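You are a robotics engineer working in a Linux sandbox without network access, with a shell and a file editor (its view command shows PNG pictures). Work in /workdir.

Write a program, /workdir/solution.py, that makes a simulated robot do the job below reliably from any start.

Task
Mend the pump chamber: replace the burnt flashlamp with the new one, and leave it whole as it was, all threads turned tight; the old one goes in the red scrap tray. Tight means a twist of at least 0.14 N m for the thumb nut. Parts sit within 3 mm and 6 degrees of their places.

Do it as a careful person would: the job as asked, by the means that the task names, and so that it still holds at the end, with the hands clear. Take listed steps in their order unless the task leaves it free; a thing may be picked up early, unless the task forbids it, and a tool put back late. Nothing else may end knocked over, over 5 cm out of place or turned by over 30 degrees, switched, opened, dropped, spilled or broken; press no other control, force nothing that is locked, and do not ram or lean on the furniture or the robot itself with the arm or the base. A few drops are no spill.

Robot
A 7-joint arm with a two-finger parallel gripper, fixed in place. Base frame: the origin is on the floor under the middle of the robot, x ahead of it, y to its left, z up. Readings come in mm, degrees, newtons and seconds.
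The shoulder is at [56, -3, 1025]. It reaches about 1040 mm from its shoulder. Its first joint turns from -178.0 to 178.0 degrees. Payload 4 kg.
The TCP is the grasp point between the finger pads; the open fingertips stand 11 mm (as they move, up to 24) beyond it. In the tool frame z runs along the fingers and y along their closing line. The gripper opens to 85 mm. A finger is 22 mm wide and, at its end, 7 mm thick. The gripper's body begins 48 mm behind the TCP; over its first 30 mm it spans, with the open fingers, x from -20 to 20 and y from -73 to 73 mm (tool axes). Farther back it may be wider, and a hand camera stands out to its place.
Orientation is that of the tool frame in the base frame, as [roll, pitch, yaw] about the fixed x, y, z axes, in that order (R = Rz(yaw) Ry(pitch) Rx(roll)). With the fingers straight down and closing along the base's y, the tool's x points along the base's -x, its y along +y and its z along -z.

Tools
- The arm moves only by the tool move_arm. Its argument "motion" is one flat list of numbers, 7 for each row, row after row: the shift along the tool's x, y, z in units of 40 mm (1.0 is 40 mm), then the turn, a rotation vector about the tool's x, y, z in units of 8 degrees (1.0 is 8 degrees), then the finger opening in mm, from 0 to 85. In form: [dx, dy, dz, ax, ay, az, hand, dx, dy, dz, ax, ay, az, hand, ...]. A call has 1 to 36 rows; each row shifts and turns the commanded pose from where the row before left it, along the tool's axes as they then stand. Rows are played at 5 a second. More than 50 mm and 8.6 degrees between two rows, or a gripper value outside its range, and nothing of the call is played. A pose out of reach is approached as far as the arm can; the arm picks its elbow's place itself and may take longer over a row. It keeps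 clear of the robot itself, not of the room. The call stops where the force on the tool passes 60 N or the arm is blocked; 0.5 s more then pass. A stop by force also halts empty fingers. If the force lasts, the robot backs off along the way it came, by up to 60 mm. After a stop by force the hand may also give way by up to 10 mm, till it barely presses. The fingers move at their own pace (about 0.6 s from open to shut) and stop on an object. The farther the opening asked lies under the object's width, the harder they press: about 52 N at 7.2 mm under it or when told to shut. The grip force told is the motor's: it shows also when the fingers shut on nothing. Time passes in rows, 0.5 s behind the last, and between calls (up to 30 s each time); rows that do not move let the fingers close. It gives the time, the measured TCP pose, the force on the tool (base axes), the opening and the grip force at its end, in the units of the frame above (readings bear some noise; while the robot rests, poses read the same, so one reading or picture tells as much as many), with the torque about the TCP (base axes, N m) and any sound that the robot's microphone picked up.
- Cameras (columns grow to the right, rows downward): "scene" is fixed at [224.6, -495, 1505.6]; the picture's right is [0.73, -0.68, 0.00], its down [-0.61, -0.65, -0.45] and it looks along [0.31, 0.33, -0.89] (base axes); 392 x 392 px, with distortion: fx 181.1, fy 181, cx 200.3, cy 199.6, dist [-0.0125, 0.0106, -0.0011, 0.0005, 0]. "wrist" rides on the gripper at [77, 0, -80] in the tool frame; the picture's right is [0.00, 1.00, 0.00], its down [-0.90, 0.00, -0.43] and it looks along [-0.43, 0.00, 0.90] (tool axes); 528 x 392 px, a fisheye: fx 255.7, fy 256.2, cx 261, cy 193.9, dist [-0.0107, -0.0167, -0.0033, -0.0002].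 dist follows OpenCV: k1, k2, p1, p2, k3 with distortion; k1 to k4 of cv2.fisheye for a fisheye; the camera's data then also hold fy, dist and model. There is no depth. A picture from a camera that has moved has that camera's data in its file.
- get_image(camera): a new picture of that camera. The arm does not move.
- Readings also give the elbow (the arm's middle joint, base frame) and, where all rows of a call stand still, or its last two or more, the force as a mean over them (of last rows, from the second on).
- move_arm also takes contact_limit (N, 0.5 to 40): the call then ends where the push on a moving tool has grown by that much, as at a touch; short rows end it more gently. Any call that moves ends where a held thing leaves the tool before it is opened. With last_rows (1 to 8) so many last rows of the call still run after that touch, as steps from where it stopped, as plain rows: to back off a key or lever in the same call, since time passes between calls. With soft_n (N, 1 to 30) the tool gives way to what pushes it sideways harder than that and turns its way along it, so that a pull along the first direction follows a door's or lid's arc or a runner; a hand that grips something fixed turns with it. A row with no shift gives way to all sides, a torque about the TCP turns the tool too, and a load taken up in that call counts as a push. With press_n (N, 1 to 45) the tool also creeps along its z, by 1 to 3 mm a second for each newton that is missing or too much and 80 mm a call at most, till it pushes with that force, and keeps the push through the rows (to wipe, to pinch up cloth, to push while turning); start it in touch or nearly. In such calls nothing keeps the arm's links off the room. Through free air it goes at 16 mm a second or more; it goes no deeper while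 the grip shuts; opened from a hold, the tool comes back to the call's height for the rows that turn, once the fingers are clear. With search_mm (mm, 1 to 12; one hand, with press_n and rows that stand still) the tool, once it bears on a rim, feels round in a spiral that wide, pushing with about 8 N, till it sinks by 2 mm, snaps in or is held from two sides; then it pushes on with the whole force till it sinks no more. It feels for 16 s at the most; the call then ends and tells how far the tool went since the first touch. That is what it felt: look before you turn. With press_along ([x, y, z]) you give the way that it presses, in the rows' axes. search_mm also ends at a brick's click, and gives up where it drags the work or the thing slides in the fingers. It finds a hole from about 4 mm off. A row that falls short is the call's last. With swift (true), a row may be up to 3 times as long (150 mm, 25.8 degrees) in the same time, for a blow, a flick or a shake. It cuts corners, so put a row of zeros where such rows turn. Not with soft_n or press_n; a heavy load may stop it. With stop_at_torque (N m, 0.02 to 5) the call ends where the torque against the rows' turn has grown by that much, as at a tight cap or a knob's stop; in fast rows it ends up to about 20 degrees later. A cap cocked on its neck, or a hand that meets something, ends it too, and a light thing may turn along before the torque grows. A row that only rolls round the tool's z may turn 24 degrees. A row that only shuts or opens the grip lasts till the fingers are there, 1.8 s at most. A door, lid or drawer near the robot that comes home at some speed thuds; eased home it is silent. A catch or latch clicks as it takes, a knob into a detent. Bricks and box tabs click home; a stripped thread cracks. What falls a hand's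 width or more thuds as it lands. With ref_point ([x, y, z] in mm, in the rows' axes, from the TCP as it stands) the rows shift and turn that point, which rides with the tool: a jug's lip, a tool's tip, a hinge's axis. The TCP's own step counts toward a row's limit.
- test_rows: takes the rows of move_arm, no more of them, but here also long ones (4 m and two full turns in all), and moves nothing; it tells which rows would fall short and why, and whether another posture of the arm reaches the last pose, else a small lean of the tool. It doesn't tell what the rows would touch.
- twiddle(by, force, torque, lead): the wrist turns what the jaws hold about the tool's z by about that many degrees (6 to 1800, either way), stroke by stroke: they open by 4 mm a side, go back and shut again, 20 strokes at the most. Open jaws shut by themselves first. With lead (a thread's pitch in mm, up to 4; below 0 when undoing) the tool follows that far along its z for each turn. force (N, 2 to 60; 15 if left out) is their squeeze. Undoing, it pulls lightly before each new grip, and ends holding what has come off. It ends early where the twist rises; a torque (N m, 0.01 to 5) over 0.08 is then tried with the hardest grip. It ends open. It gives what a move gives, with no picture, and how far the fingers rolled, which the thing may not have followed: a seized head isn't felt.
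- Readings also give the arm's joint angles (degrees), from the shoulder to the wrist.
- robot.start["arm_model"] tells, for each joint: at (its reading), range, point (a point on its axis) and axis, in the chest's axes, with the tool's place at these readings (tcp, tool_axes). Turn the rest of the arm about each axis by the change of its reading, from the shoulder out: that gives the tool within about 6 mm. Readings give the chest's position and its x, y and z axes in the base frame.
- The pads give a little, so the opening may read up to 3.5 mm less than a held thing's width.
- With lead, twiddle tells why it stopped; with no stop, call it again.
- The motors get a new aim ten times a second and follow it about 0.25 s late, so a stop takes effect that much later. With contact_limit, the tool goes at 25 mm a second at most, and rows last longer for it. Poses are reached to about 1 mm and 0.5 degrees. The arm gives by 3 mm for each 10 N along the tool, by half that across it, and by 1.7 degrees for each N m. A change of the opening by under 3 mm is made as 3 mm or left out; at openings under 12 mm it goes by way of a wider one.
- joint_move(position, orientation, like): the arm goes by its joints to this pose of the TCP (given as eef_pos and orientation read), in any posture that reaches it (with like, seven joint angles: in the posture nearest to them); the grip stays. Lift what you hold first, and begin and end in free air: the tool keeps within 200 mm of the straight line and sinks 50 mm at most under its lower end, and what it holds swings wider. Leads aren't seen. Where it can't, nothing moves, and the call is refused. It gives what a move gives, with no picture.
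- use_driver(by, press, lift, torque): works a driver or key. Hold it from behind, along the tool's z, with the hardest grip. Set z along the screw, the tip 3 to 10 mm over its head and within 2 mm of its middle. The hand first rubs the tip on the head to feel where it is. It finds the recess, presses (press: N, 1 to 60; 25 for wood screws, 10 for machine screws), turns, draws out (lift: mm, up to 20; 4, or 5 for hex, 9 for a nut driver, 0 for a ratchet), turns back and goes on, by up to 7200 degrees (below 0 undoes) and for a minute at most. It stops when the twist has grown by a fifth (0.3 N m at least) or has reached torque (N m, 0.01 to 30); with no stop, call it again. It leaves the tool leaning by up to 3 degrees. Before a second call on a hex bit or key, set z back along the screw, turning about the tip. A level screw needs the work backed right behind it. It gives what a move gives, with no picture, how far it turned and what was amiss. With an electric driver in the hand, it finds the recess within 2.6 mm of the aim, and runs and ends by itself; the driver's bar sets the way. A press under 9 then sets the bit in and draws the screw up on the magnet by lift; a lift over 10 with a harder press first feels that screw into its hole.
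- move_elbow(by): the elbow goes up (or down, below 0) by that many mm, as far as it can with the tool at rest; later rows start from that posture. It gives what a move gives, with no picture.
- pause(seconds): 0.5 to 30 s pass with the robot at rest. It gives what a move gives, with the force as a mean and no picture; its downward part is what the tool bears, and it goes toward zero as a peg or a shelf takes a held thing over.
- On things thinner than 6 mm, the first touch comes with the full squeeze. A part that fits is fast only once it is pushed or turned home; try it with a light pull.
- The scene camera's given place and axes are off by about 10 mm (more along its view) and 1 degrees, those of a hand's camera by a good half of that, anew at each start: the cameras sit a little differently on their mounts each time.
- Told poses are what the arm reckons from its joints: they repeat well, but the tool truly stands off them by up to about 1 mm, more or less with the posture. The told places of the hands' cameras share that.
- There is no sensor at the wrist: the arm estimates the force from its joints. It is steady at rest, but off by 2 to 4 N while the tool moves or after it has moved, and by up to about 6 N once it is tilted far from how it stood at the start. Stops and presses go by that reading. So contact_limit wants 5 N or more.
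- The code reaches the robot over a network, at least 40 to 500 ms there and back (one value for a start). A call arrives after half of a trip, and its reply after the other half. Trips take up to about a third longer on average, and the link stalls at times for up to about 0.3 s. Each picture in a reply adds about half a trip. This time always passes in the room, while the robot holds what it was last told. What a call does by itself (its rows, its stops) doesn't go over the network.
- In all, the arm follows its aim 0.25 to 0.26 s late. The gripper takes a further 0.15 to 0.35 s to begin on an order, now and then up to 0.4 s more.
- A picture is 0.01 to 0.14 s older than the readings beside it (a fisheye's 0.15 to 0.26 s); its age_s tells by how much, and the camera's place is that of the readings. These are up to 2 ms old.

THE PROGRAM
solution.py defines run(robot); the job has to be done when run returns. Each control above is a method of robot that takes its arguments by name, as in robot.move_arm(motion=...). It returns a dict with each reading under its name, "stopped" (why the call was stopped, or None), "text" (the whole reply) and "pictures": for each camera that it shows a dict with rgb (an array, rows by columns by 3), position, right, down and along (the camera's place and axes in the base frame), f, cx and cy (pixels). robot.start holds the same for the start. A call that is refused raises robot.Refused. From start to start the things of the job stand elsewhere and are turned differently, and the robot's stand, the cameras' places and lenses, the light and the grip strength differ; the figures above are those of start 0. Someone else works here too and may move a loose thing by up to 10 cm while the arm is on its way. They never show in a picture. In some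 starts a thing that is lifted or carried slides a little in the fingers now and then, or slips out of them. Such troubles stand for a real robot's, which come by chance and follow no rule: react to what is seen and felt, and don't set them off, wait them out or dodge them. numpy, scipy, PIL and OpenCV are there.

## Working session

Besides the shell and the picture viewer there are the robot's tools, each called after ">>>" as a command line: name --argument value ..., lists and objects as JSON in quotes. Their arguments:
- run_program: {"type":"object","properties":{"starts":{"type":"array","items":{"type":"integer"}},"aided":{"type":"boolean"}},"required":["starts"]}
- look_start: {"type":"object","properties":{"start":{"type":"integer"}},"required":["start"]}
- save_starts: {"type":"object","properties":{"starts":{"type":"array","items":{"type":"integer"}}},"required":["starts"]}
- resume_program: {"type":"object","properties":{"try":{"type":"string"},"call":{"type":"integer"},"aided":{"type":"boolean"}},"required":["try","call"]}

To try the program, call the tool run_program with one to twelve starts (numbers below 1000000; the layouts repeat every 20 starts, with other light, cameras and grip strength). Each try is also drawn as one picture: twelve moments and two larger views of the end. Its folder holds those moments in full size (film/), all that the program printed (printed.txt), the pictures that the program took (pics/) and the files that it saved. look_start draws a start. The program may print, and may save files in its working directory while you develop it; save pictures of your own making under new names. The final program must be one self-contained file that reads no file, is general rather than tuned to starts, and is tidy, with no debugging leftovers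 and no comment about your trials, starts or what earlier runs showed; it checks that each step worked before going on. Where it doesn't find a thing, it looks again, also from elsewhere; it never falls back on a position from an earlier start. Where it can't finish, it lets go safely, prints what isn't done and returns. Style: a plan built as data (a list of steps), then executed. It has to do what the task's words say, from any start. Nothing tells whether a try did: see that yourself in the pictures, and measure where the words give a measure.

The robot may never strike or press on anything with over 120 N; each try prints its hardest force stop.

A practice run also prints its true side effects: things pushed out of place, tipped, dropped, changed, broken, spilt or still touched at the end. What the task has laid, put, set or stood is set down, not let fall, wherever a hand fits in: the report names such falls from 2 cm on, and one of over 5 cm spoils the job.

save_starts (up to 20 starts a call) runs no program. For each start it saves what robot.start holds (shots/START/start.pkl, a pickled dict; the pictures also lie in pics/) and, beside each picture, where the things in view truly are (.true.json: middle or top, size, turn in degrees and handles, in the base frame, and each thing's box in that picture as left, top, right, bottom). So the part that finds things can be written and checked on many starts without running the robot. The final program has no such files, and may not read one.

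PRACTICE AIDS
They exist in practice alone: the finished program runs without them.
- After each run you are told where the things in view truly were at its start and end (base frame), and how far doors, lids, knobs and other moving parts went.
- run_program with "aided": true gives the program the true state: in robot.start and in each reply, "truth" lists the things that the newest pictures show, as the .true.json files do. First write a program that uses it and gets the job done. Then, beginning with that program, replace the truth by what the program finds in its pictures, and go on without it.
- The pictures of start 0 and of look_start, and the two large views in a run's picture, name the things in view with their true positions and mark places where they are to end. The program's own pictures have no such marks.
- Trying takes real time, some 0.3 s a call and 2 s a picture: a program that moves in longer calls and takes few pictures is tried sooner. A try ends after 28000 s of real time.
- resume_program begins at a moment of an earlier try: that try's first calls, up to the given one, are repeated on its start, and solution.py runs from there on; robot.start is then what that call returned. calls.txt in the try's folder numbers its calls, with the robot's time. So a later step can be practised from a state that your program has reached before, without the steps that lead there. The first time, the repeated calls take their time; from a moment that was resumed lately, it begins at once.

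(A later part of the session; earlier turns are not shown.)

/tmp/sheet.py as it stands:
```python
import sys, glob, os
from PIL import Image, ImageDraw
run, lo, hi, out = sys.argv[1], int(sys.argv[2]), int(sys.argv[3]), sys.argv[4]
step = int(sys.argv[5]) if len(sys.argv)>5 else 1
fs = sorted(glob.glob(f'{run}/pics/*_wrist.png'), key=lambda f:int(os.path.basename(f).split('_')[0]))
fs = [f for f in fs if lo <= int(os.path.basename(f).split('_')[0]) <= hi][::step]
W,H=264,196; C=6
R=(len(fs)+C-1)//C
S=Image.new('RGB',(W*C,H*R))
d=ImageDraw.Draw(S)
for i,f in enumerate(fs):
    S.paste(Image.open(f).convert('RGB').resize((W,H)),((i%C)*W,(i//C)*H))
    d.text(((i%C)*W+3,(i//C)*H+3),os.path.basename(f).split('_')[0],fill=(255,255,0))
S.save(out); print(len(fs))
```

View /tmp/s483a.png

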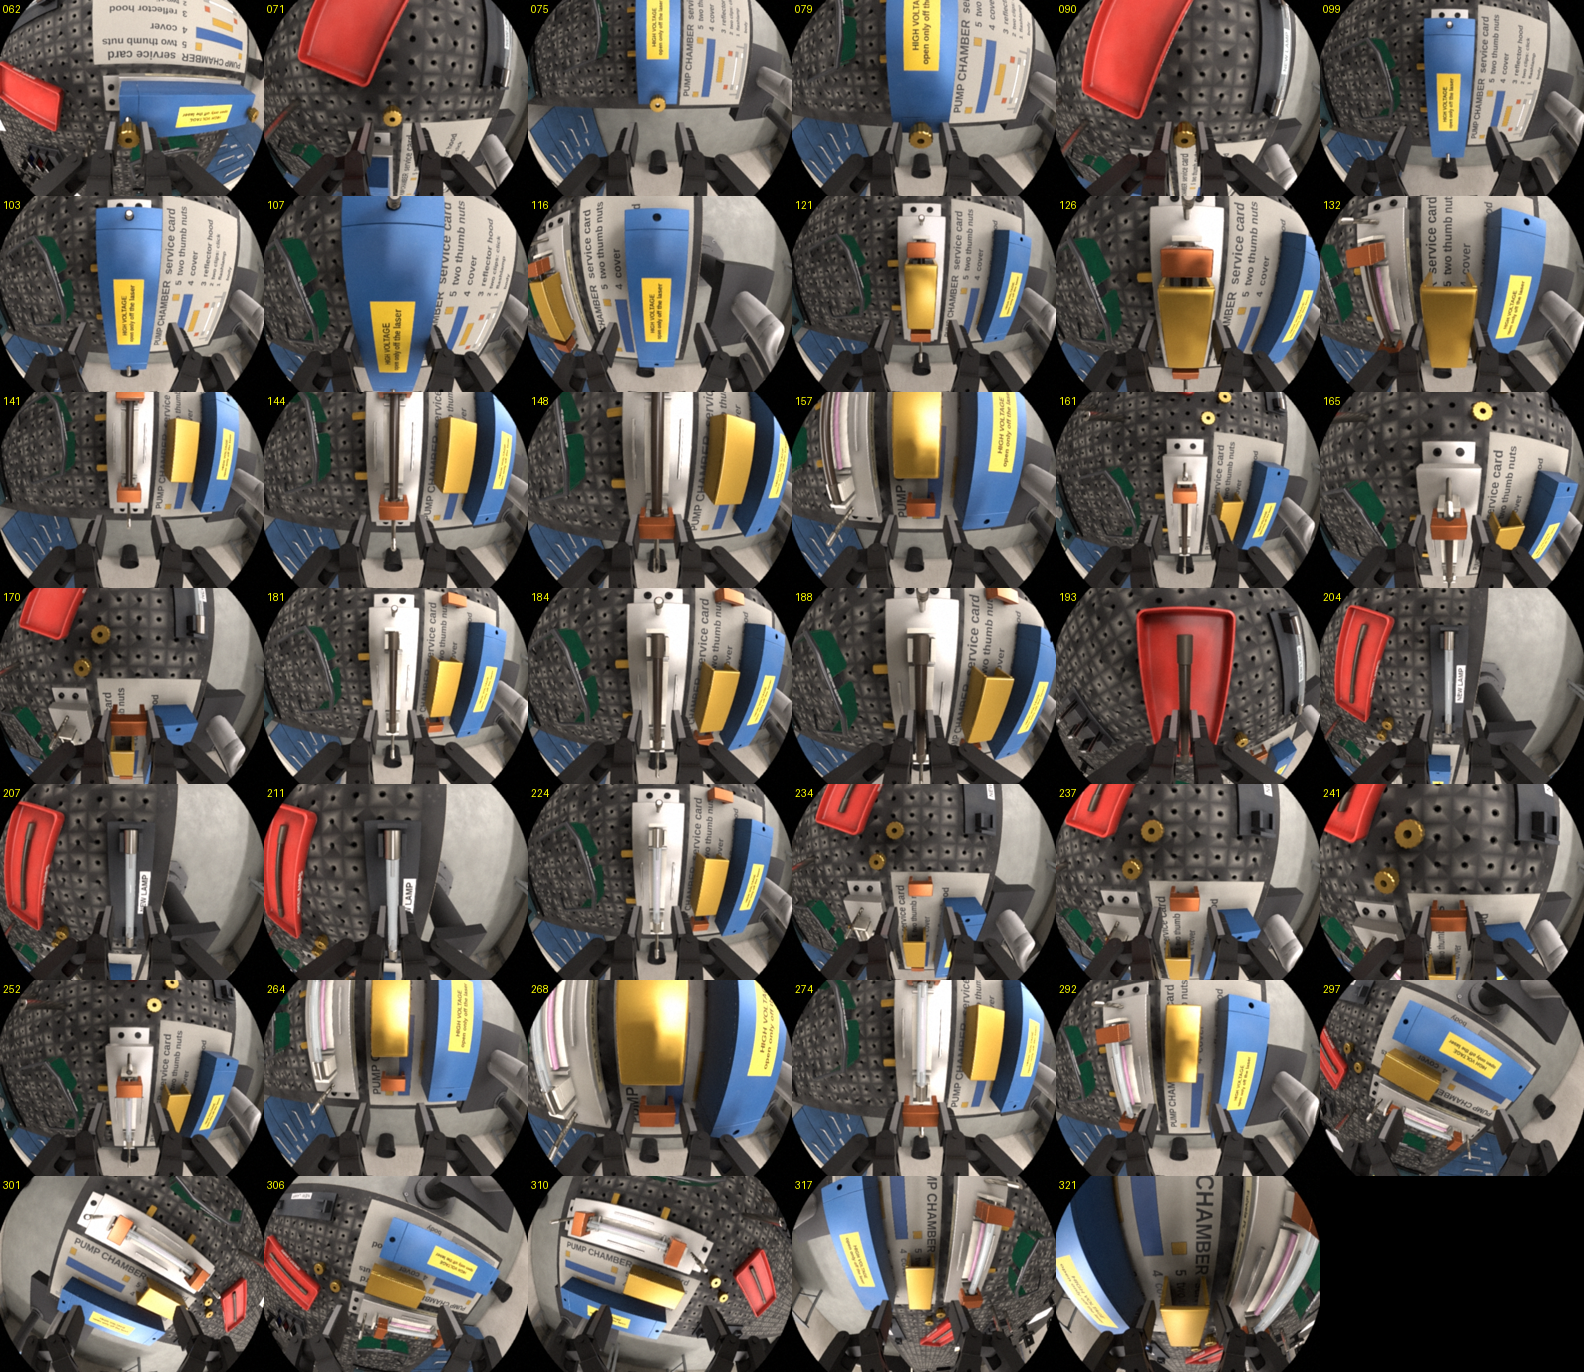

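```bash
cd /workdir && python3 /tmp/sheet.py runs/039_start491 60 700 /tmp/s491a.png 2; python3 - <<'EOF'
from PIL import Image
for n in ('s491a','s483b'):
    im=Image.open(f'/tmp/{n}.png'); print(im.size)
EOF
```

```text
65
(1584, 2156)
(1584, 980)
```

View /tmp/s483b.png

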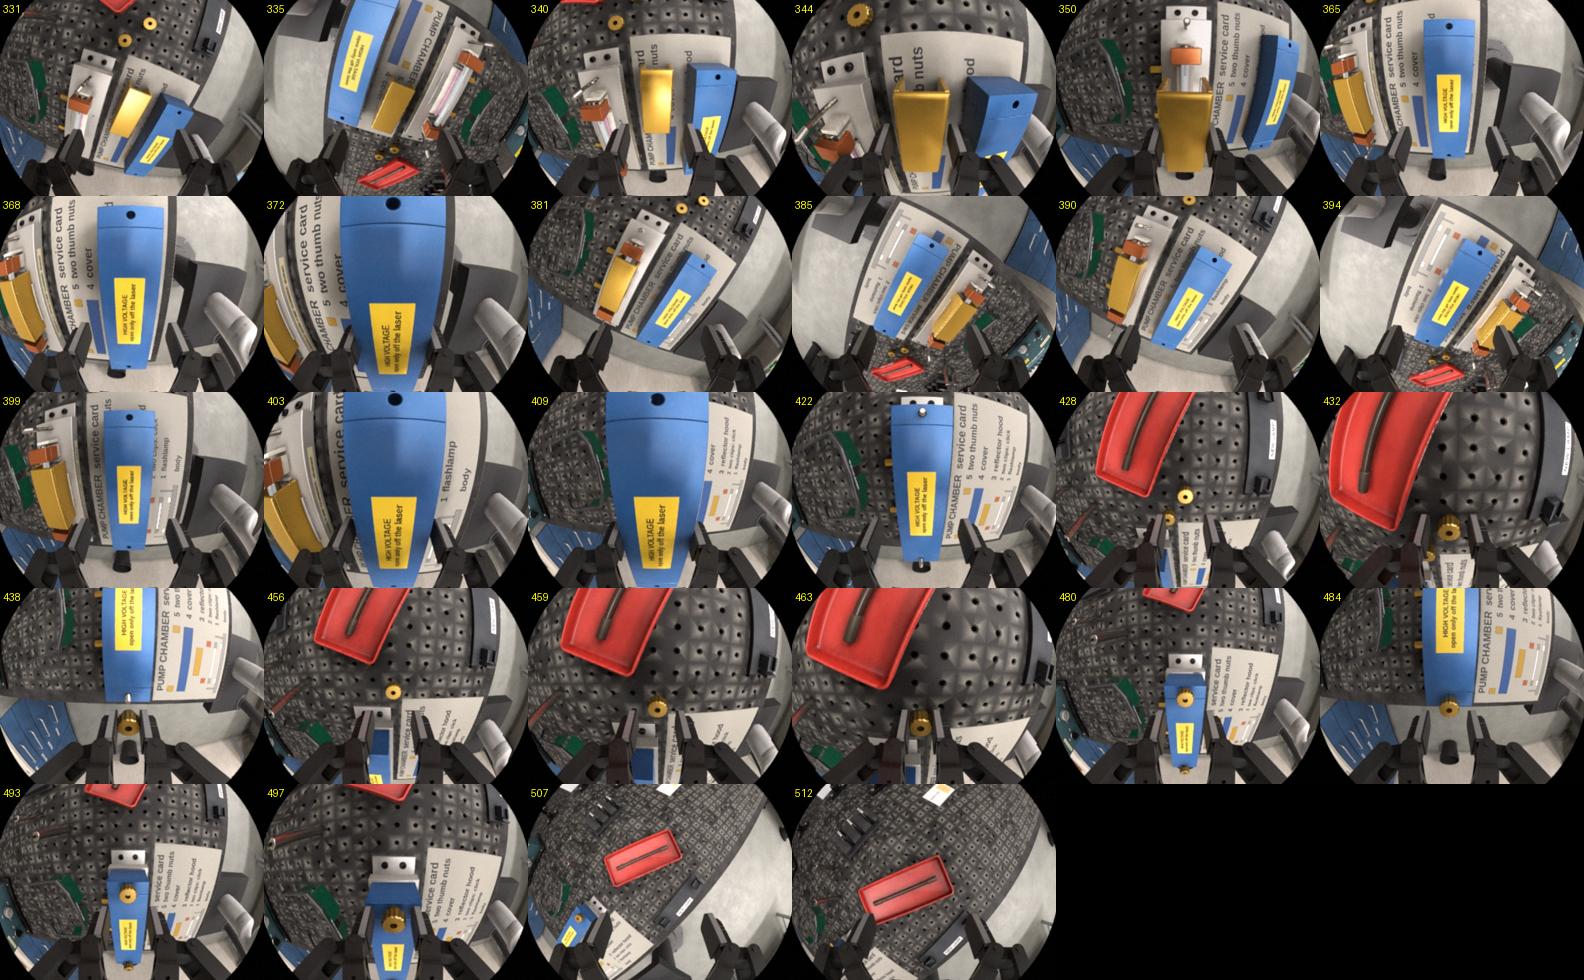

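View /tmp/s491a.png

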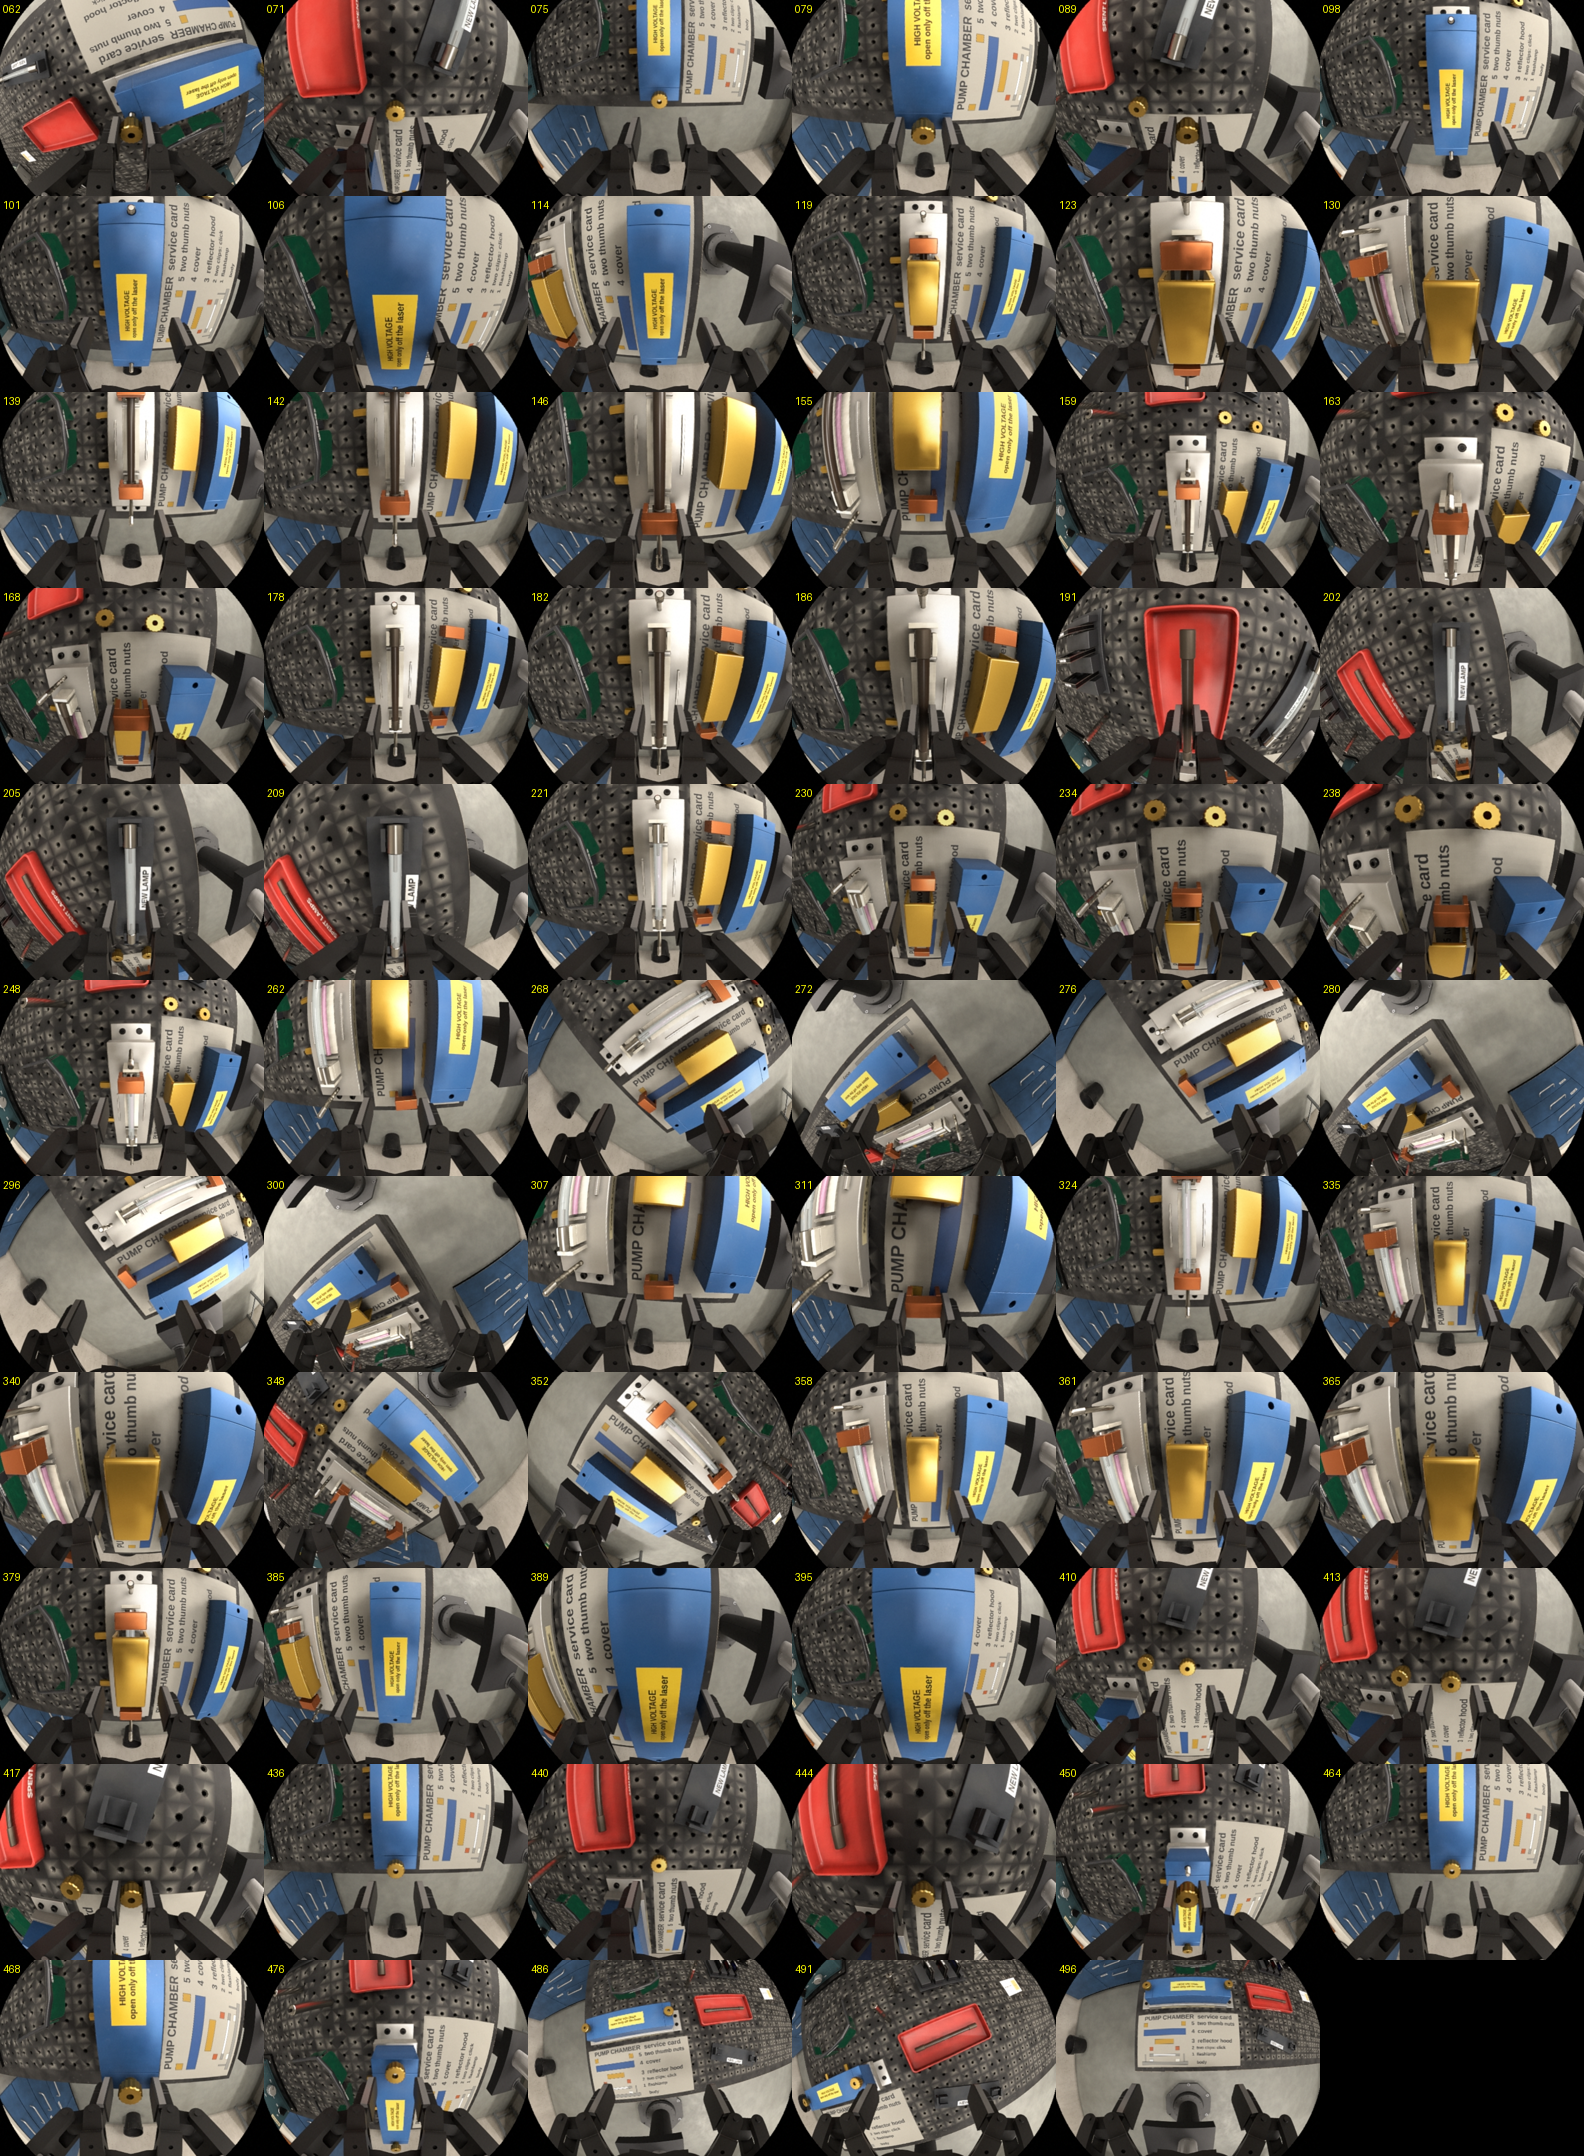

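>>> run_program --starts '[492,493,494,495,496,497,498,499,500,501,502,503]'

```text
start 492: the program ran to its end; ended at 1585 s after 512 calls; force stops 0; side effects: none; picture: runs/040_start492/film.png
truly, at the start (base frame, mm): new flashlamp middle [533.0, -176.0, 926.0], turned -84.0 degrees; chamber cover middle [660.0, 90.0, 950.0], turned -90.0 degrees; thumb nut middle [660.0, 189.0, 984.0], turned -90.0 degrees; red scrap tray top [671.0, -185.0, 904.0], turned -91.0 degrees
truly, at the end (base frame, mm): chamber cover middle [660.0, 89.0, 950.0], turned -90.0 degrees; thumb nut middle [660.0, 189.0, 984.0], turned 67.0 degrees; thumb nut middle [660.0, -9.0, 984.0], turned 71.0 degrees; burnt flashlamp middle [671.0, -184.0, 910.0], turned -91.0 degrees; red scrap tray top [671.0, -185.0, 904.0], turned -91.0 degrees; lamp rest middle [533.0, -176.0, 914.0], turned -84.0 degrees; laser safety glasses middle [822.0, 70.0, 925.0], turned -80.0 degrees; long steel post middle [770.0, -90.0, 952.0], turned -90.0 degrees; scrap tray middle [671.0, -185.0, 911.0], turned -91.0 degrees
truly, parts that move: laser power knob turns from 0 (shut) to 270 (open) degrees: 135 at the start, 135 to 135 on the way, 135 at the end; laser switch turns from 0 (shut) to 90 (open) degrees: 0 at the start, 0 to 0 on the way, 0 at the end; filter wheel turns from 0 (shut) to 270 (open) degrees: 0 at the start, 0 to 0 on the way, 0 at the end; post holder thumbscrew turns from 0 (shut) to 360 (open) degrees: 0 at the start, 0 to 0 on the way, 0 at the end
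The flashlamp is replaced, the chamber is whole and the burnt lamp lies in the scrap tray.

start 493: the program ran to its end; ended at 1370 s after 399 calls; force stops 0; side effects: none; picture: runs/040_start493/film.png
truly, at the start (base frame, mm): new flashlamp middle [419.0, -366.0, 926.0], turned -95.0 degrees; chamber cover middle [560.0, -110.0, 950.0], turned -90.0 degrees; thumb nut middle [560.0, -11.0, 984.0], turned -90.0 degrees; thumb nut middle [560.0, -209.0, 984.0], turned -90.0 degrees; red scrap tray top [588.0, -405.0, 904.0], turned -91.0 degrees; lamp rest middle [419.0, -366.0, 914.0], turned -95.0 degrees; laser safety glasses middle [722.0, -130.0, 925.0], turned -80.0 degrees; long steel post middle [670.0, -290.0, 952.0], turned -90.0 degrees
truly, at the end (base frame, mm): chamber cover middle [560.0, -110.0, 950.0], turned -90.0 degrees; thumb nut middle [560.0, -11.0, 984.0], turned 70.0 degrees; thumb nut middle [560.0, -209.0, 984.0], turned 70.0 degrees; burnt flashlamp middle [590.0, -405.0, 910.0], turned -91.0 degrees; red scrap tray top [588.0, -405.0, 904.0], turned -91.0 degrees; lamp rest middle [419.0, -366.0, 914.0], turned -95.0 degrees; laser safety glasses middle [722.0, -130.0, 925.0], turned -80.0 degrees; long steel post middle [670.0, -290.0, 952.0], turned -90.0 degrees
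truly, parts that move: laser power knob turns from 0 (shut) to 270 (open) degrees: 135 at the start, 135 to 135 on the way, 135 at the end; laser switch turns from 0 (shut) to 90 (open) degrees: 0 at the start, 0 to 0 on the way, 0 at the end; filter wheel turns from 0 (shut) to 270 (open) degrees: 0 at the start, 0 to 0 on the way, 0 at the end; polariser lever turns from 0 (shut) to 90 (open) degrees: 0 at the start, 0 to 0 on the way, 0 at the end; post holder thumbscrew turns from 0 (shut) to 360 (open) degrees: 0 at the start, 0 to 0 on the way, 0 at the end
The flashlamp is replaced, the chamber is whole and the burnt lamp lies in the scrap tray.

start 494: the program ran to its end; ended at 1473 s after 402 calls; force stops 0; side effects: none; picture: runs/040_start494/film.png
truly, at the start (base frame, mm): new flashlamp middle [388.0, -261.0, 926.0], turned -93.0 degrees; chamber cover middle [510.0, 40.0, 950.0], turned -90.0 degrees; thumb nut middle [510.0, 139.0, 984.0], turned -90.0 degrees; thumb nut middle [510.0, -59.0, 984.0], turned -90.0 degrees; red scrap tray top [516.0, -276.0, 904.0], turned -71.0 degrees; laser safety glasses middle [672.0, 20.0, 925.0], turned -80.0 degrees
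truly, at the end (base frame, mm): chamber cover middle [511.0, 40.0, 950.0], turned -90.0 degrees; thumb nut middle [510.0, 139.0, 984.0], turned 64.0 degrees; thumb nut middle [510.0, -59.0, 984.0], turned 67.0 degrees; burnt flashlamp middle [517.0, -276.0, 910.0], turned -71.0 degrees; red scrap tray top [516.0, -276.0, 904.0], turned -71.0 degrees; lamp rest middle [387.0, -261.0, 914.0], turned -93.0 degrees; laser safety glasses middle [672.0, 20.0, 925.0], turned -80.0 degrees; long steel post middle [620.0, -140.0, 952.0], turned -90.0 degrees; scrap tray middle [516.0, -276.0, 911.0], turned -71.0 degrees
truly, parts that move: laser power knob turns from 0 (shut) to 270 (open) degrees: 135 at the start, 135 to 135 on the way, 135 at the end; laser switch turns from 0 (shut) to 90 (open) degrees: 0 at the start, 0 to 0 on the way, 0 at the end; post holder thumbscrew turns from 0 (shut) to 360 (open) degrees: 0 at the start, 0 to 0 on the way, 0 at the end; filter wheel turns from 0 (shut) to 270 (open) degrees: 0 at the start, 0 to 0 on the way, 0 at the end
The flashlamp is replaced, the chamber is whole and the burnt lamp lies in the scrap tray.

start 495: the program ran to its end; ended at 1422 s after 400 calls; force stops 0; side effects: none; picture: runs/040_start495/film.png
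truly, at the start (base frame, mm): new flashlamp middle [320.0, -201.0, 926.0], turned -86.0 degrees; chamber cover middle [460.0, 90.0, 950.0], turned -90.0 degrees; thumb nut middle [460.0, 189.0, 984.0], turned -90.0 degrees; thumb nut middle [460.0, -9.0, 984.0], turned -90.0 degrees; red scrap tray top [483.0, -202.0, 904.0], turned 81.0 degrees; laser safety glasses middle [622.0, 70.0, 925.0], turned -80.0 degrees
truly, at the end (base frame, mm): chamber cover middle [461.0, 91.0, 950.0], turned -90.0 degrees; thumb nut middle [460.0, 189.0, 984.0], turned 73.0 degrees; thumb nut middle [460.0, -9.0, 984.0], turned 70.0 degrees; burnt flashlamp middle [484.0, -201.0, 910.0], turned -99.0 degrees; red scrap tray top [483.0, -202.0, 904.0], turned 81.0 degrees; laser safety glasses middle [622.0, 70.0, 925.0], turned -80.0 degrees; lamp rest middle [320.0, -201.0, 914.0], turned -86.0 degrees; long steel post middle [570.0, -90.0, 952.0], turned -90.0 degrees; scrap tray middle [483.0, -202.0, 911.0], turned 81.0 degrees
truly, parts that move: laser power knob turns from 0 (shut) to 270 (open) degrees: 135 at the start, 135 to 135 on the way, 135 at the end; laser switch turns from 0 (shut) to 90 (open) degrees: 0 at the start, 0 to 0 on the way, 0 at the end; filter wheel turns from 0 (shut) to 270 (open) degrees: 0 at the start, 0 to 0 on the way, 0 at the end; post holder thumbscrew turns from 0 (shut) to 360 (open) degrees: 0 at the start, 0 to 0 on the way, 0 at the end
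The flashlamp is replaced, the chamber is whole and the burnt lamp lies in the scrap tray.

start 496: the program ran to its end; ended at 1490 s after 400 calls; force stops 0; side effects: none; picture: runs/040_start496/film.png
truly, at the start (base frame, mm): new flashlamp middle [398.0, -240.0, 926.0], turned -87.0 degrees; chamber cover middle [510.0, 40.0, 950.0], turned -90.0 degrees; thumb nut middle [510.0, 139.0, 984.0], turned -90.0 degrees; thumb nut middle [510.0, -59.0, 984.0], turned -90.0 degrees; red scrap tray top [536.0, -236.0, 904.0], turned -101.0 degrees
truly, at the end (base frame, mm): chamber cover middle [510.0, 39.0, 950.0], turned -90.0 degrees; thumb nut middle [510.0, 139.0, 984.0], turned 65.0 degrees; thumb nut middle [510.0, -59.0, 984.0], turned 66.0 degrees; burnt flashlamp middle [537.0, -237.0, 910.0], turned -101.0 degrees; red scrap tray top [536.0, -236.0, 904.0], turned -101.0 degrees; lamp rest middle [398.0, -240.0, 914.0], turned -87.0 degrees; laser safety glasses middle [672.0, 20.0, 925.0], turned -80.0 degrees; long steel post middle [620.0, -140.0, 952.0], turned -90.0 degrees; scrap tray middle [536.0, -236.0, 911.0], turned -101.0 degrees
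truly, parts that move: laser power knob turns from 0 (shut) to 270 (open) degrees: 135 at the start, 135 to 135 on the way, 135 at the end; laser switch turns from 0 (shut) to 90 (open) degrees: 0 at the start, 0 to 0 on the way, 0 at the end; filter wheel turns from 0 (shut) to 270 (open) degrees: 0 at the start, 0 to 0 on the way, 0 at the end; post holder thumbscrew turns from 0 (shut) to 360 (open) degrees: 0 at the start, 0 to 0 on the way, 0 at the end
The flashlamp is replaced, the chamber is whole and the burnt lamp lies in the scrap tray.

start 497: the program ran to its end; ended at 1449 s after 441 calls; force stops 0; side effects: none; picture: runs/040_start497/film.png
truly, at the start (base frame, mm): new flashlamp middle [520.0, -269.0, 926.0], turned -90.0 degrees; chamber cover middle [660.0, -10.0, 950.0], turned -90.0 degrees; thumb nut middle [660.0, 89.0, 984.0], turned -90.0 degrees; thumb nut middle [660.0, -109.0, 984.0], turned -90.0 degrees; red scrap tray top [642.0, -286.0, 904.0], turned -109.0 degrees
truly, at the end (base frame, mm): chamber cover middle [660.0, -10.0, 950.0], turned -90.0 degrees; thumb nut middle [660.0, 89.0, 984.0], turned 65.0 degrees; thumb nut middle [660.0, -109.0, 984.0], turned 66.0 degrees; burnt flashlamp middle [642.0, -285.0, 910.0], turned -109.0 degrees; red scrap tray top [642.0, -286.0, 904.0], turned -109.0 degrees; lamp rest middle [520.0, -269.0, 914.0], turned -90.0 degrees; laser safety glasses middle [822.0, -30.0, 925.0], turned -80.0 degrees; scrap tray middle [642.0, -286.0, 911.0], turned -109.0 degrees; long steel post middle [770.0, -190.0, 952.0], turned -90.0 degrees
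truly, parts that move: laser power knob turns from 0 (shut) to 270 (open) degrees: 135 at the start, 135 to 135 on the way, 135 at the end; laser switch turns from 0 (shut) to 90 (open) degrees: 0 at the start, 0 to 0 on the way, 0 at the end; filter wheel turns from 0 (shut) to 270 (open) degrees: 0 at the start, 0 to 0 on the way, 0 at the end; post holder thumbscrew turns from 0 (shut) to 360 (open) degrees: 0 at the start, 0 to 0 on the way, 0 at the end
The flashlamp is replaced, the chamber is whole and the burnt lamp lies in the scrap tray.

start 498: the program ran to its end; ended at 1409 s after 400 calls; force stops 0; side effects: none; picture: runs/040_start498/film.png
truly, at the start (base frame, mm): new flashlamp middle [484.0, -381.0, 926.0], turned -67.0 degrees; chamber cover middle [610.0, -60.0, 950.0], turned -90.0 degrees; thumb nut middle [610.0, 39.0, 984.0], turned -90.0 degrees; thumb nut middle [610.0, -159.0, 984.0], turned -90.0 degrees; red scrap tray top [643.0, -335.0, 904.0], turned -93.0 degrees; lamp rest middle [484.0, -381.0, 914.0], turned -67.0 degrees; scrap tray middle [643.0, -335.0, 911.0], turned -93.0 degrees; long steel post middle [720.0, -240.0, 952.0], turned -90.0 degrees
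truly, at the end (base frame, mm): chamber cover middle [610.0, -60.0, 950.0], turned -90.0 degrees; thumb nut middle [610.0, 39.0, 984.0], turned 71.0 degrees; thumb nut middle [610.0, -159.0, 984.0], turned 66.0 degrees; burnt flashlamp middle [646.0, -334.0, 910.0], turned -93.0 degrees; red scrap tray top [643.0, -335.0, 904.0], turned -93.0 degrees; laser safety glasses middle [772.0, -80.0, 925.0], turned -80.0 degrees; lamp rest middle [484.0, -381.0, 914.0], turned -67.0 degrees; long steel post middle [720.0, -240.0, 952.0], turned -90.0 degrees; scrap tray middle [643.0, -335.0, 911.0], turned -93.0 degrees
truly, parts that move: laser power knob turns from 0 (shut) to 270 (open) degrees: 135 at the start, 135 to 135 on the way, 135 at the end; laser switch turns from 0 (shut) to 90 (open) degrees: 0 at the start, 0 to 0 on the way, 0 at the end; post holder thumbscrew turns from 0 (shut) to 360 (open) degrees: 0 at the start, 0 to 0 on the way, 0 at the end
The flashlamp is replaced, the chamber is whole and the burnt lamp lies in the scrap tray.

start 499: the program ran to its end; ended at 1399 s after 433 calls; force stops 0; side effects: none; picture: runs/040_start499/film.png
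truly, at the start (base frame, mm): new flashlamp middle [423.0, -255.0, 926.0], turned -101.0 degrees; chamber cover middle [560.0, 40.0, 950.0], turned -90.0 degrees; thumb nut middle [560.0, 139.0, 984.0], turned -90.0 degrees; thumb nut middle [560.0, -59.0, 984.0], turned -90.0 degrees; red scrap tray top [568.0, -242.0, 904.0], turned -82.0 degrees; lamp rest middle [423.0, -255.0, 914.0], turned -101.0 degrees; scrap tray middle [568.0, -242.0, 911.0], turned -82.0 degrees; long steel post middle [670.0, -140.0, 952.0], turned -90.0 degrees
truly, at the end (base frame, mm): chamber cover middle [560.0, 39.0, 950.0], turned -90.0 degrees; thumb nut middle [560.0, 139.0, 984.0], turned 69.0 degrees; thumb nut middle [560.0, -59.0, 984.0], turned 70.0 degrees; burnt flashlamp middle [568.0, -240.0, 910.0], turned -82.0 degrees; red scrap tray top [568.0, -242.0, 904.0], turned -82.0 degrees; lamp rest middle [423.0, -255.0, 914.0], turned -101.0 degrees; laser safety glasses middle [722.0, 20.0, 925.0], turned -80.0 degrees; long steel post middle [670.0, -140.0, 952.0], turned -90.0 degrees; scrap tray middle [568.0, -242.0, 911.0], turned -82.0 degrees
truly, parts that move: laser power knob turns from 0 (shut) to 270 (open) degrees: 135 at the start, 135 to 135 on the way, 135 at the end; laser switch turns from 0 (shut) to 90 (open) degrees: 0 at the start, 0 to 0 on the way, 0 at the end; post holder thumbscrew turns from 0 (shut) to 360 (open) degrees: 0 at the start, 0 to 0 on the way, 0 at the end
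The flashlamp is replaced, the chamber is whole and the burnt lamp lies in the scrap tray.

start 500: the program ran to its end; ended at 1618 s after 461 calls; force stops 0; side effects: none; picture: runs/040_start500/film.png
truly, at the start (base frame, mm): new flashlamp middle [416.0, -298.0, 926.0], turned -89.0 degrees; chamber cover middle [560.0, -10.0, 950.0], turned -90.0 degrees; thumb nut middle [560.0, 89.0, 984.0], turned -90.0 degrees; thumb nut middle [560.0, -109.0, 984.0], turned -90.0 degrees; red scrap tray top [541.0, -300.0, 904.0], turned -69.0 degrees; laser safety glasses middle [722.0, -30.0, 925.0], turned -80.0 degrees; lamp rest middle [416.0, -298.0, 914.0], turned -89.0 degrees; long steel post middle [670.0, -190.0, 952.0], turned -90.0 degrees
truly, at the end (base frame, mm): chamber cover middle [560.0, -10.0, 950.0], turned -90.0 degrees; thumb nut middle [560.0, 89.0, 984.0], turned -148.0 degrees; thumb nut middle [560.0, -109.0, 984.0], turned 51.0 degrees; burnt flashlamp middle [541.0, -299.0, 910.0], turned -69.0 degrees; red scrap tray top [541.0, -300.0, 904.0], turned -69.0 degrees; lamp rest middle [414.0, -298.0, 914.0], turned -88.0 degrees; laser safety glasses middle [722.0, -30.0, 925.0], turned -80.0 degrees; long steel post middle [670.0, -190.0, 952.0], turned -90.0 degrees; scrap tray middle [541.0, -300.0, 911.0], turned -69.0 degrees
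truly, parts that move: laser power knob turns from 0 (shut) to 270 (open) degrees: 135 at the start, 135 to 135 on the way, 135 at the end; laser switch turns from 0 (shut) to 90 (open) degrees: 0 at the start, 0 to 0 on the way, 0 at the end; filter wheel turns from 0 (shut) to 270 (open) degrees: 0 at the start, 0 to 0 on the way, 0 at the end; post holder thumbscrew turns from 0 (shut) to 360 (open) degrees: 0 at the start, 0 to 0 on the way, 0 at the end
The flashlamp is replaced, the chamber is whole and the burnt lamp lies in the scrap tray.

start 501: the program ran to its end; ended at 1488 s after 409 calls; force stops 0; side effects: none; picture: runs/040_start501/film.png
truly, at the start (base frame, mm): new flashlamp middle [469.0, -379.0, 926.0], turned -104.0 degrees; chamber cover middle [610.0, -60.0, 950.0], turned -90.0 degrees; thumb nut middle [610.0, 39.0, 984.0], turned -90.0 degrees; thumb nut middle [610.0, -159.0, 984.0], turned -90.0 degrees; red scrap tray top [608.0, -372.0, 904.0], turned -76.0 degrees
truly, at the end (base frame, mm): chamber cover middle [610.0, -61.0, 950.0], turned -90.0 degrees; thumb nut middle [610.0, 39.0, 984.0], turned 64.0 degrees; thumb nut middle [610.0, -159.0, 984.0], turned 65.0 degrees; burnt flashlamp middle [608.0, -372.0, 910.0], turned -75.0 degrees; red scrap tray top [608.0, -372.0, 904.0], turned -76.0 degrees; laser safety glasses middle [772.0, -80.0, 925.0], turned -80.0 degrees; lamp rest middle [469.0, -379.0, 914.0], turned -104.0 degrees; long steel post middle [720.0, -240.0, 952.0], turned -90.0 degrees
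truly, parts that move: laser power knob turns from 0 (shut) to 270 (open) degrees: 135 at the start, 135 to 135 on the way, 135 at the end; laser switch turns from 0 (shut) to 90 (open) degrees: 0 at the start, 0 to 0 on the way, 0 at the end; filter wheel turns from 0 (shut) to 270 (open) degrees: 0 at the start, 0 to 0 on the way, 0 at the end; post holder thumbscrew turns from 0 (shut) to 360 (open) degrees: 0 at the start, 0 to 0 on the way, 0 at the end
The flashlamp is replaced, the chamber is whole and the burnt lamp lies in the scrap tray.

start 502: the program ran to its end; ended at 1441 s after 410 calls; force stops 0; side effects: none; picture: runs/040_start502/film.png
truly, at the start (base frame, mm): new flashlamp middle [603.0, -370.0, 926.0], turned -115.0 degrees; chamber cover middle [610.0, -110.0, 950.0], turned -90.0 degrees; thumb nut middle [610.0, -11.0, 984.0], turned -90.0 degrees; thumb nut middle [610.0, -209.0, 984.0], turned -90.0 degrees; red scrap tray top [502.0, -106.0, 905.0], turned 73.0 degrees; scrap tray middle [502.0, -106.0, 912.0], turned 73.0 degrees; lamp rest middle [603.0, -370.0, 914.0], turned -115.0 degrees
truly, at the end (base frame, mm): chamber cover middle [611.0, -110.0, 950.0], turned -90.0 degrees; thumb nut middle [610.0, -11.0, 984.0], turned 67.0 degrees; thumb nut middle [610.0, -209.0, 984.0], turned 65.0 degrees; burnt flashlamp middle [503.0, -105.0, 911.0], turned -107.0 degrees; red scrap tray top [502.0, -106.0, 905.0], turned 73.0 degrees; scrap tray middle [502.0, -106.0, 912.0], turned 73.0 degrees; laser safety glasses middle [772.0, -130.0, 925.0], turned -80.0 degrees; lamp rest middle [603.0, -370.0, 914.0], turned -115.0 degrees; long steel post middle [720.0, -290.0, 952.0], turned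 -90.0 degrees
truly, parts that move: laser power knob turns from 0 (shut) to 270 (open) degrees: 135 at the start, 135 to 135 on the way, 135 at the end; laser switch turns from 0 (shut) to 90 (open) degrees: 0 at the start, 0 to 0 on the way, 0 at the end; post holder thumbscrew turns from 0 (shut) to 360 (open) degrees: 0 at the start, 0 to 0 on the way, 0 at the end
The flashlamp is replaced, the chamber is whole and the burnt lamp lies in the scrap tray.

start 503: the program ran to its end; ended at 1434 s after 400 calls; force stops 0; side effects: none; picture: runs/040_start503/film.png
truly, at the start (base frame, mm): new flashlamp middle [341.0, -405.0, 926.0], turned -87.0 degrees; chamber cover middle [510.0, -110.0, 950.0], turned -90.0 degrees; thumb nut middle [510.0, -11.0, 984.0], turned -90.0 degrees; thumb nut middle [510.0, -209.0, 984.0], turned -90.0 degrees; red scrap tray top [501.0, -427.0, 904.0], turned -114.0 degrees; long steel post middle [620.0, -290.0, 952.0], turned -90.0 degrees; lamp rest middle [341.0, -405.0, 914.0], turned -87.0 degrees; laser safety glasses middle [672.0, -130.0, 925.0], turned -80.0 degrees; scrap tray middle [501.0, -427.0, 911.0], turned -114.0 degrees; short steel post middle [690.0, -330.0, 940.0], turned -90.0 degrees; grey glass filter middle [700.0, -421.0, 931.0], turned -90.0 degrees; red glass filter middle [700.0, -456.0, 931.0], turned -90.0 degrees; filter rack middle [700.0, -450.0, 913.0], turned -90.0 degrees
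truly, at the end (base frame, mm): chamber cover middle [511.0, -110.0, 950.0], turned -90.0 degrees; thumb nut middle [510.0, -11.0, 984.0], turned 68.0 degrees; thumb nut middle [510.0, -209.0, 984.0], turned 65.0 degrees; burnt flashlamp middle [503.0, -426.0, 910.0], turned -114.0 degrees; red scrap tray top [501.0, -427.0, 904.0], turned -114.0 degrees; laser safety glasses middle [672.0, -130.0, 925.0], turned -80.0 degrees; lamp rest middle [341.0, -405.0, 914.0], turned -87.0 degrees; long steel post middle [620.0, -290.0, 952.0], turned -90.0 degrees
truly, parts that move: laser power knob turns from 0 (shut) to 270 (open) degrees: 135 at the start, 135 to 135 on the way, 135 at the end; laser switch turns from 0 (shut) to 90 (open) degrees: 0 at the start, 0 to 0 on the way, 0 at the end; filter wheel turns from 0 (shut) to 270 (open) degrees: 0 at the start, 0 to 0 on the way, 0 at the end; post holder thumbscrew turns from 0 (shut) to 360 (open) degrees: 0 at the start, 0 to 0 on the way, 0 at the end
The flashlamp is replaced, the chamber is whole and the burnt lamp lies in the scrap tray.
```

```bash
cd /workdir && cut -c1-100 runs/040_start500/calls.txt | awk 'NR>=340' | tr '\n' ';'; echo; grep -c twiddle runs/040_start500/calls.txt; python3 /tmp/sheet.py runs/040_start500 380 700 /tmp/s500b.png 1;  python3 /tmp/sheet.py runs/040_start500 40 379 /tmp/s500a.png 2
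```

```text
340 871.0 s move_arm;341 872.0 s move_arm;342 874.1 s move_arm;343 875.1 s move_arm;344 876.6 s move_arm;345 877.6 s move_arm;346 877.6 s get_image;347 878.7 s move_arm;348 880.5 s move_arm;349 881.6 s move_arm;350 882.6 s move_arm;351 882.6 s get_image;352 882.8 s get_image;353 885.0 s move_arm;354 885.0 s get_image;355 887.7 s move_arm;356 887.8 s get_image;357 889.0 s move_arm;358 889.0 s get_image;359 890.3 s move_arm;360 891.2 s move_arm;361 894.6 s move_arm;362 894.7 s get_image;363 899.5 s move_arm;364 900.5 s move_arm;365 901.4 s move_arm;366 905.4 s move_arm;367 906.6 s move_arm;368 908.4 s move_arm;369 908.5 s get_image;370 909.5 s move_arm;371 911.6 s move_arm;372 913.0 s move_arm;373 914.2 s move_arm;374 914.2 s get_image;375 914.4 s get_image;376 916.8 s move_arm;377 916.9 s get_image;378 918.9 s move_arm;379 919.0 s get_image;380 920.4 s move_arm;381 920.5 s get_image;382 921.7 s move_arm;383 923.1 s move_arm;384 929.5 s move_arm;385 929.5 s get_image;386 931.4 s move_arm;387 932.3 s move_arm;388 933.3 s move_arm;389 934.3 s move_arm;390 937.3 s move_arm;391 999.6 s twiddle;392 1072.0 s twiddle;393 1123.0 s twiddle;394 1166.5 s twiddle;395 1219.8 s twiddle;396 1221.1 s move_arm;397 1222.6 s move_arm;398 1225.4 s move_arm;399 1225.5 s get_image;400 1227.9 s move_arm;401 1229.1 s move_arm;402 1229.1 s get_image;403 1229.2 s get_image;404 1231.5 s move_arm;405 1231.6 s get_image;406 1233.6 s move_arm;407 1233.7 s get_image;408 1234.9 s move_arm;409 1235.0 s get_image;410 1236.2 s move_arm;411 1237.2 s move_arm;412 1240.7 s move_arm;413 1240.8 s get_image;414 1242.7 s move_arm;415 1243.6 s move_arm;416 1244.6 s move_arm;417 1245.5 s move_arm;418 1248.6 s move_arm;419 1309.9 s twiddle;420 1383.5 s twiddle;421 1434.5 s twiddle;422 1488.3 s twiddle;423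 1562.1 s twiddle;424 1563.3 s move_arm;425 1564.8 s move_arm;426 1569.6 s move_arm;427 1569.7 s get_image;428 1571.7 s move_arm;429 1571.8 s get_image;430 1573.7 s move_arm;431 1573.7 s get_image;432 1575.8 s move_arm;433 1575.8 s get_image;434 1577.3 s move_arm;435 1582.0 s move_arm;436 1583.2 s move_arm;437 1584.8 s move_arm;438 1586.7 s move_arm;439 1586.8 s get_image;440 1588.4 s move_arm;441 1588.5 s get_image;442 1590.7 s move_arm;443 1590.8 s get_image;444 1592.0 s move_arm;445 1595.6 s move_arm;446 1597.2 s move_arm;447 1598.7 s move_arm;448 1599.7 s move_arm;449 1603.8 s move_arm;450 1605.2 s move_arm;451 1605.3 s get_image;452 1608.1 s move_arm;453 1608.2 s get_image;454 1609.6 s move_arm;455 1610.6 s move_arm;456 1610.7 s get_image;457 1612.1 s move_arm;458 1612.2 s get_image;459 1615.1 s move_arm;460 1618.0 s move_arm;461 1618.1 s get_image;
16
31
52
```

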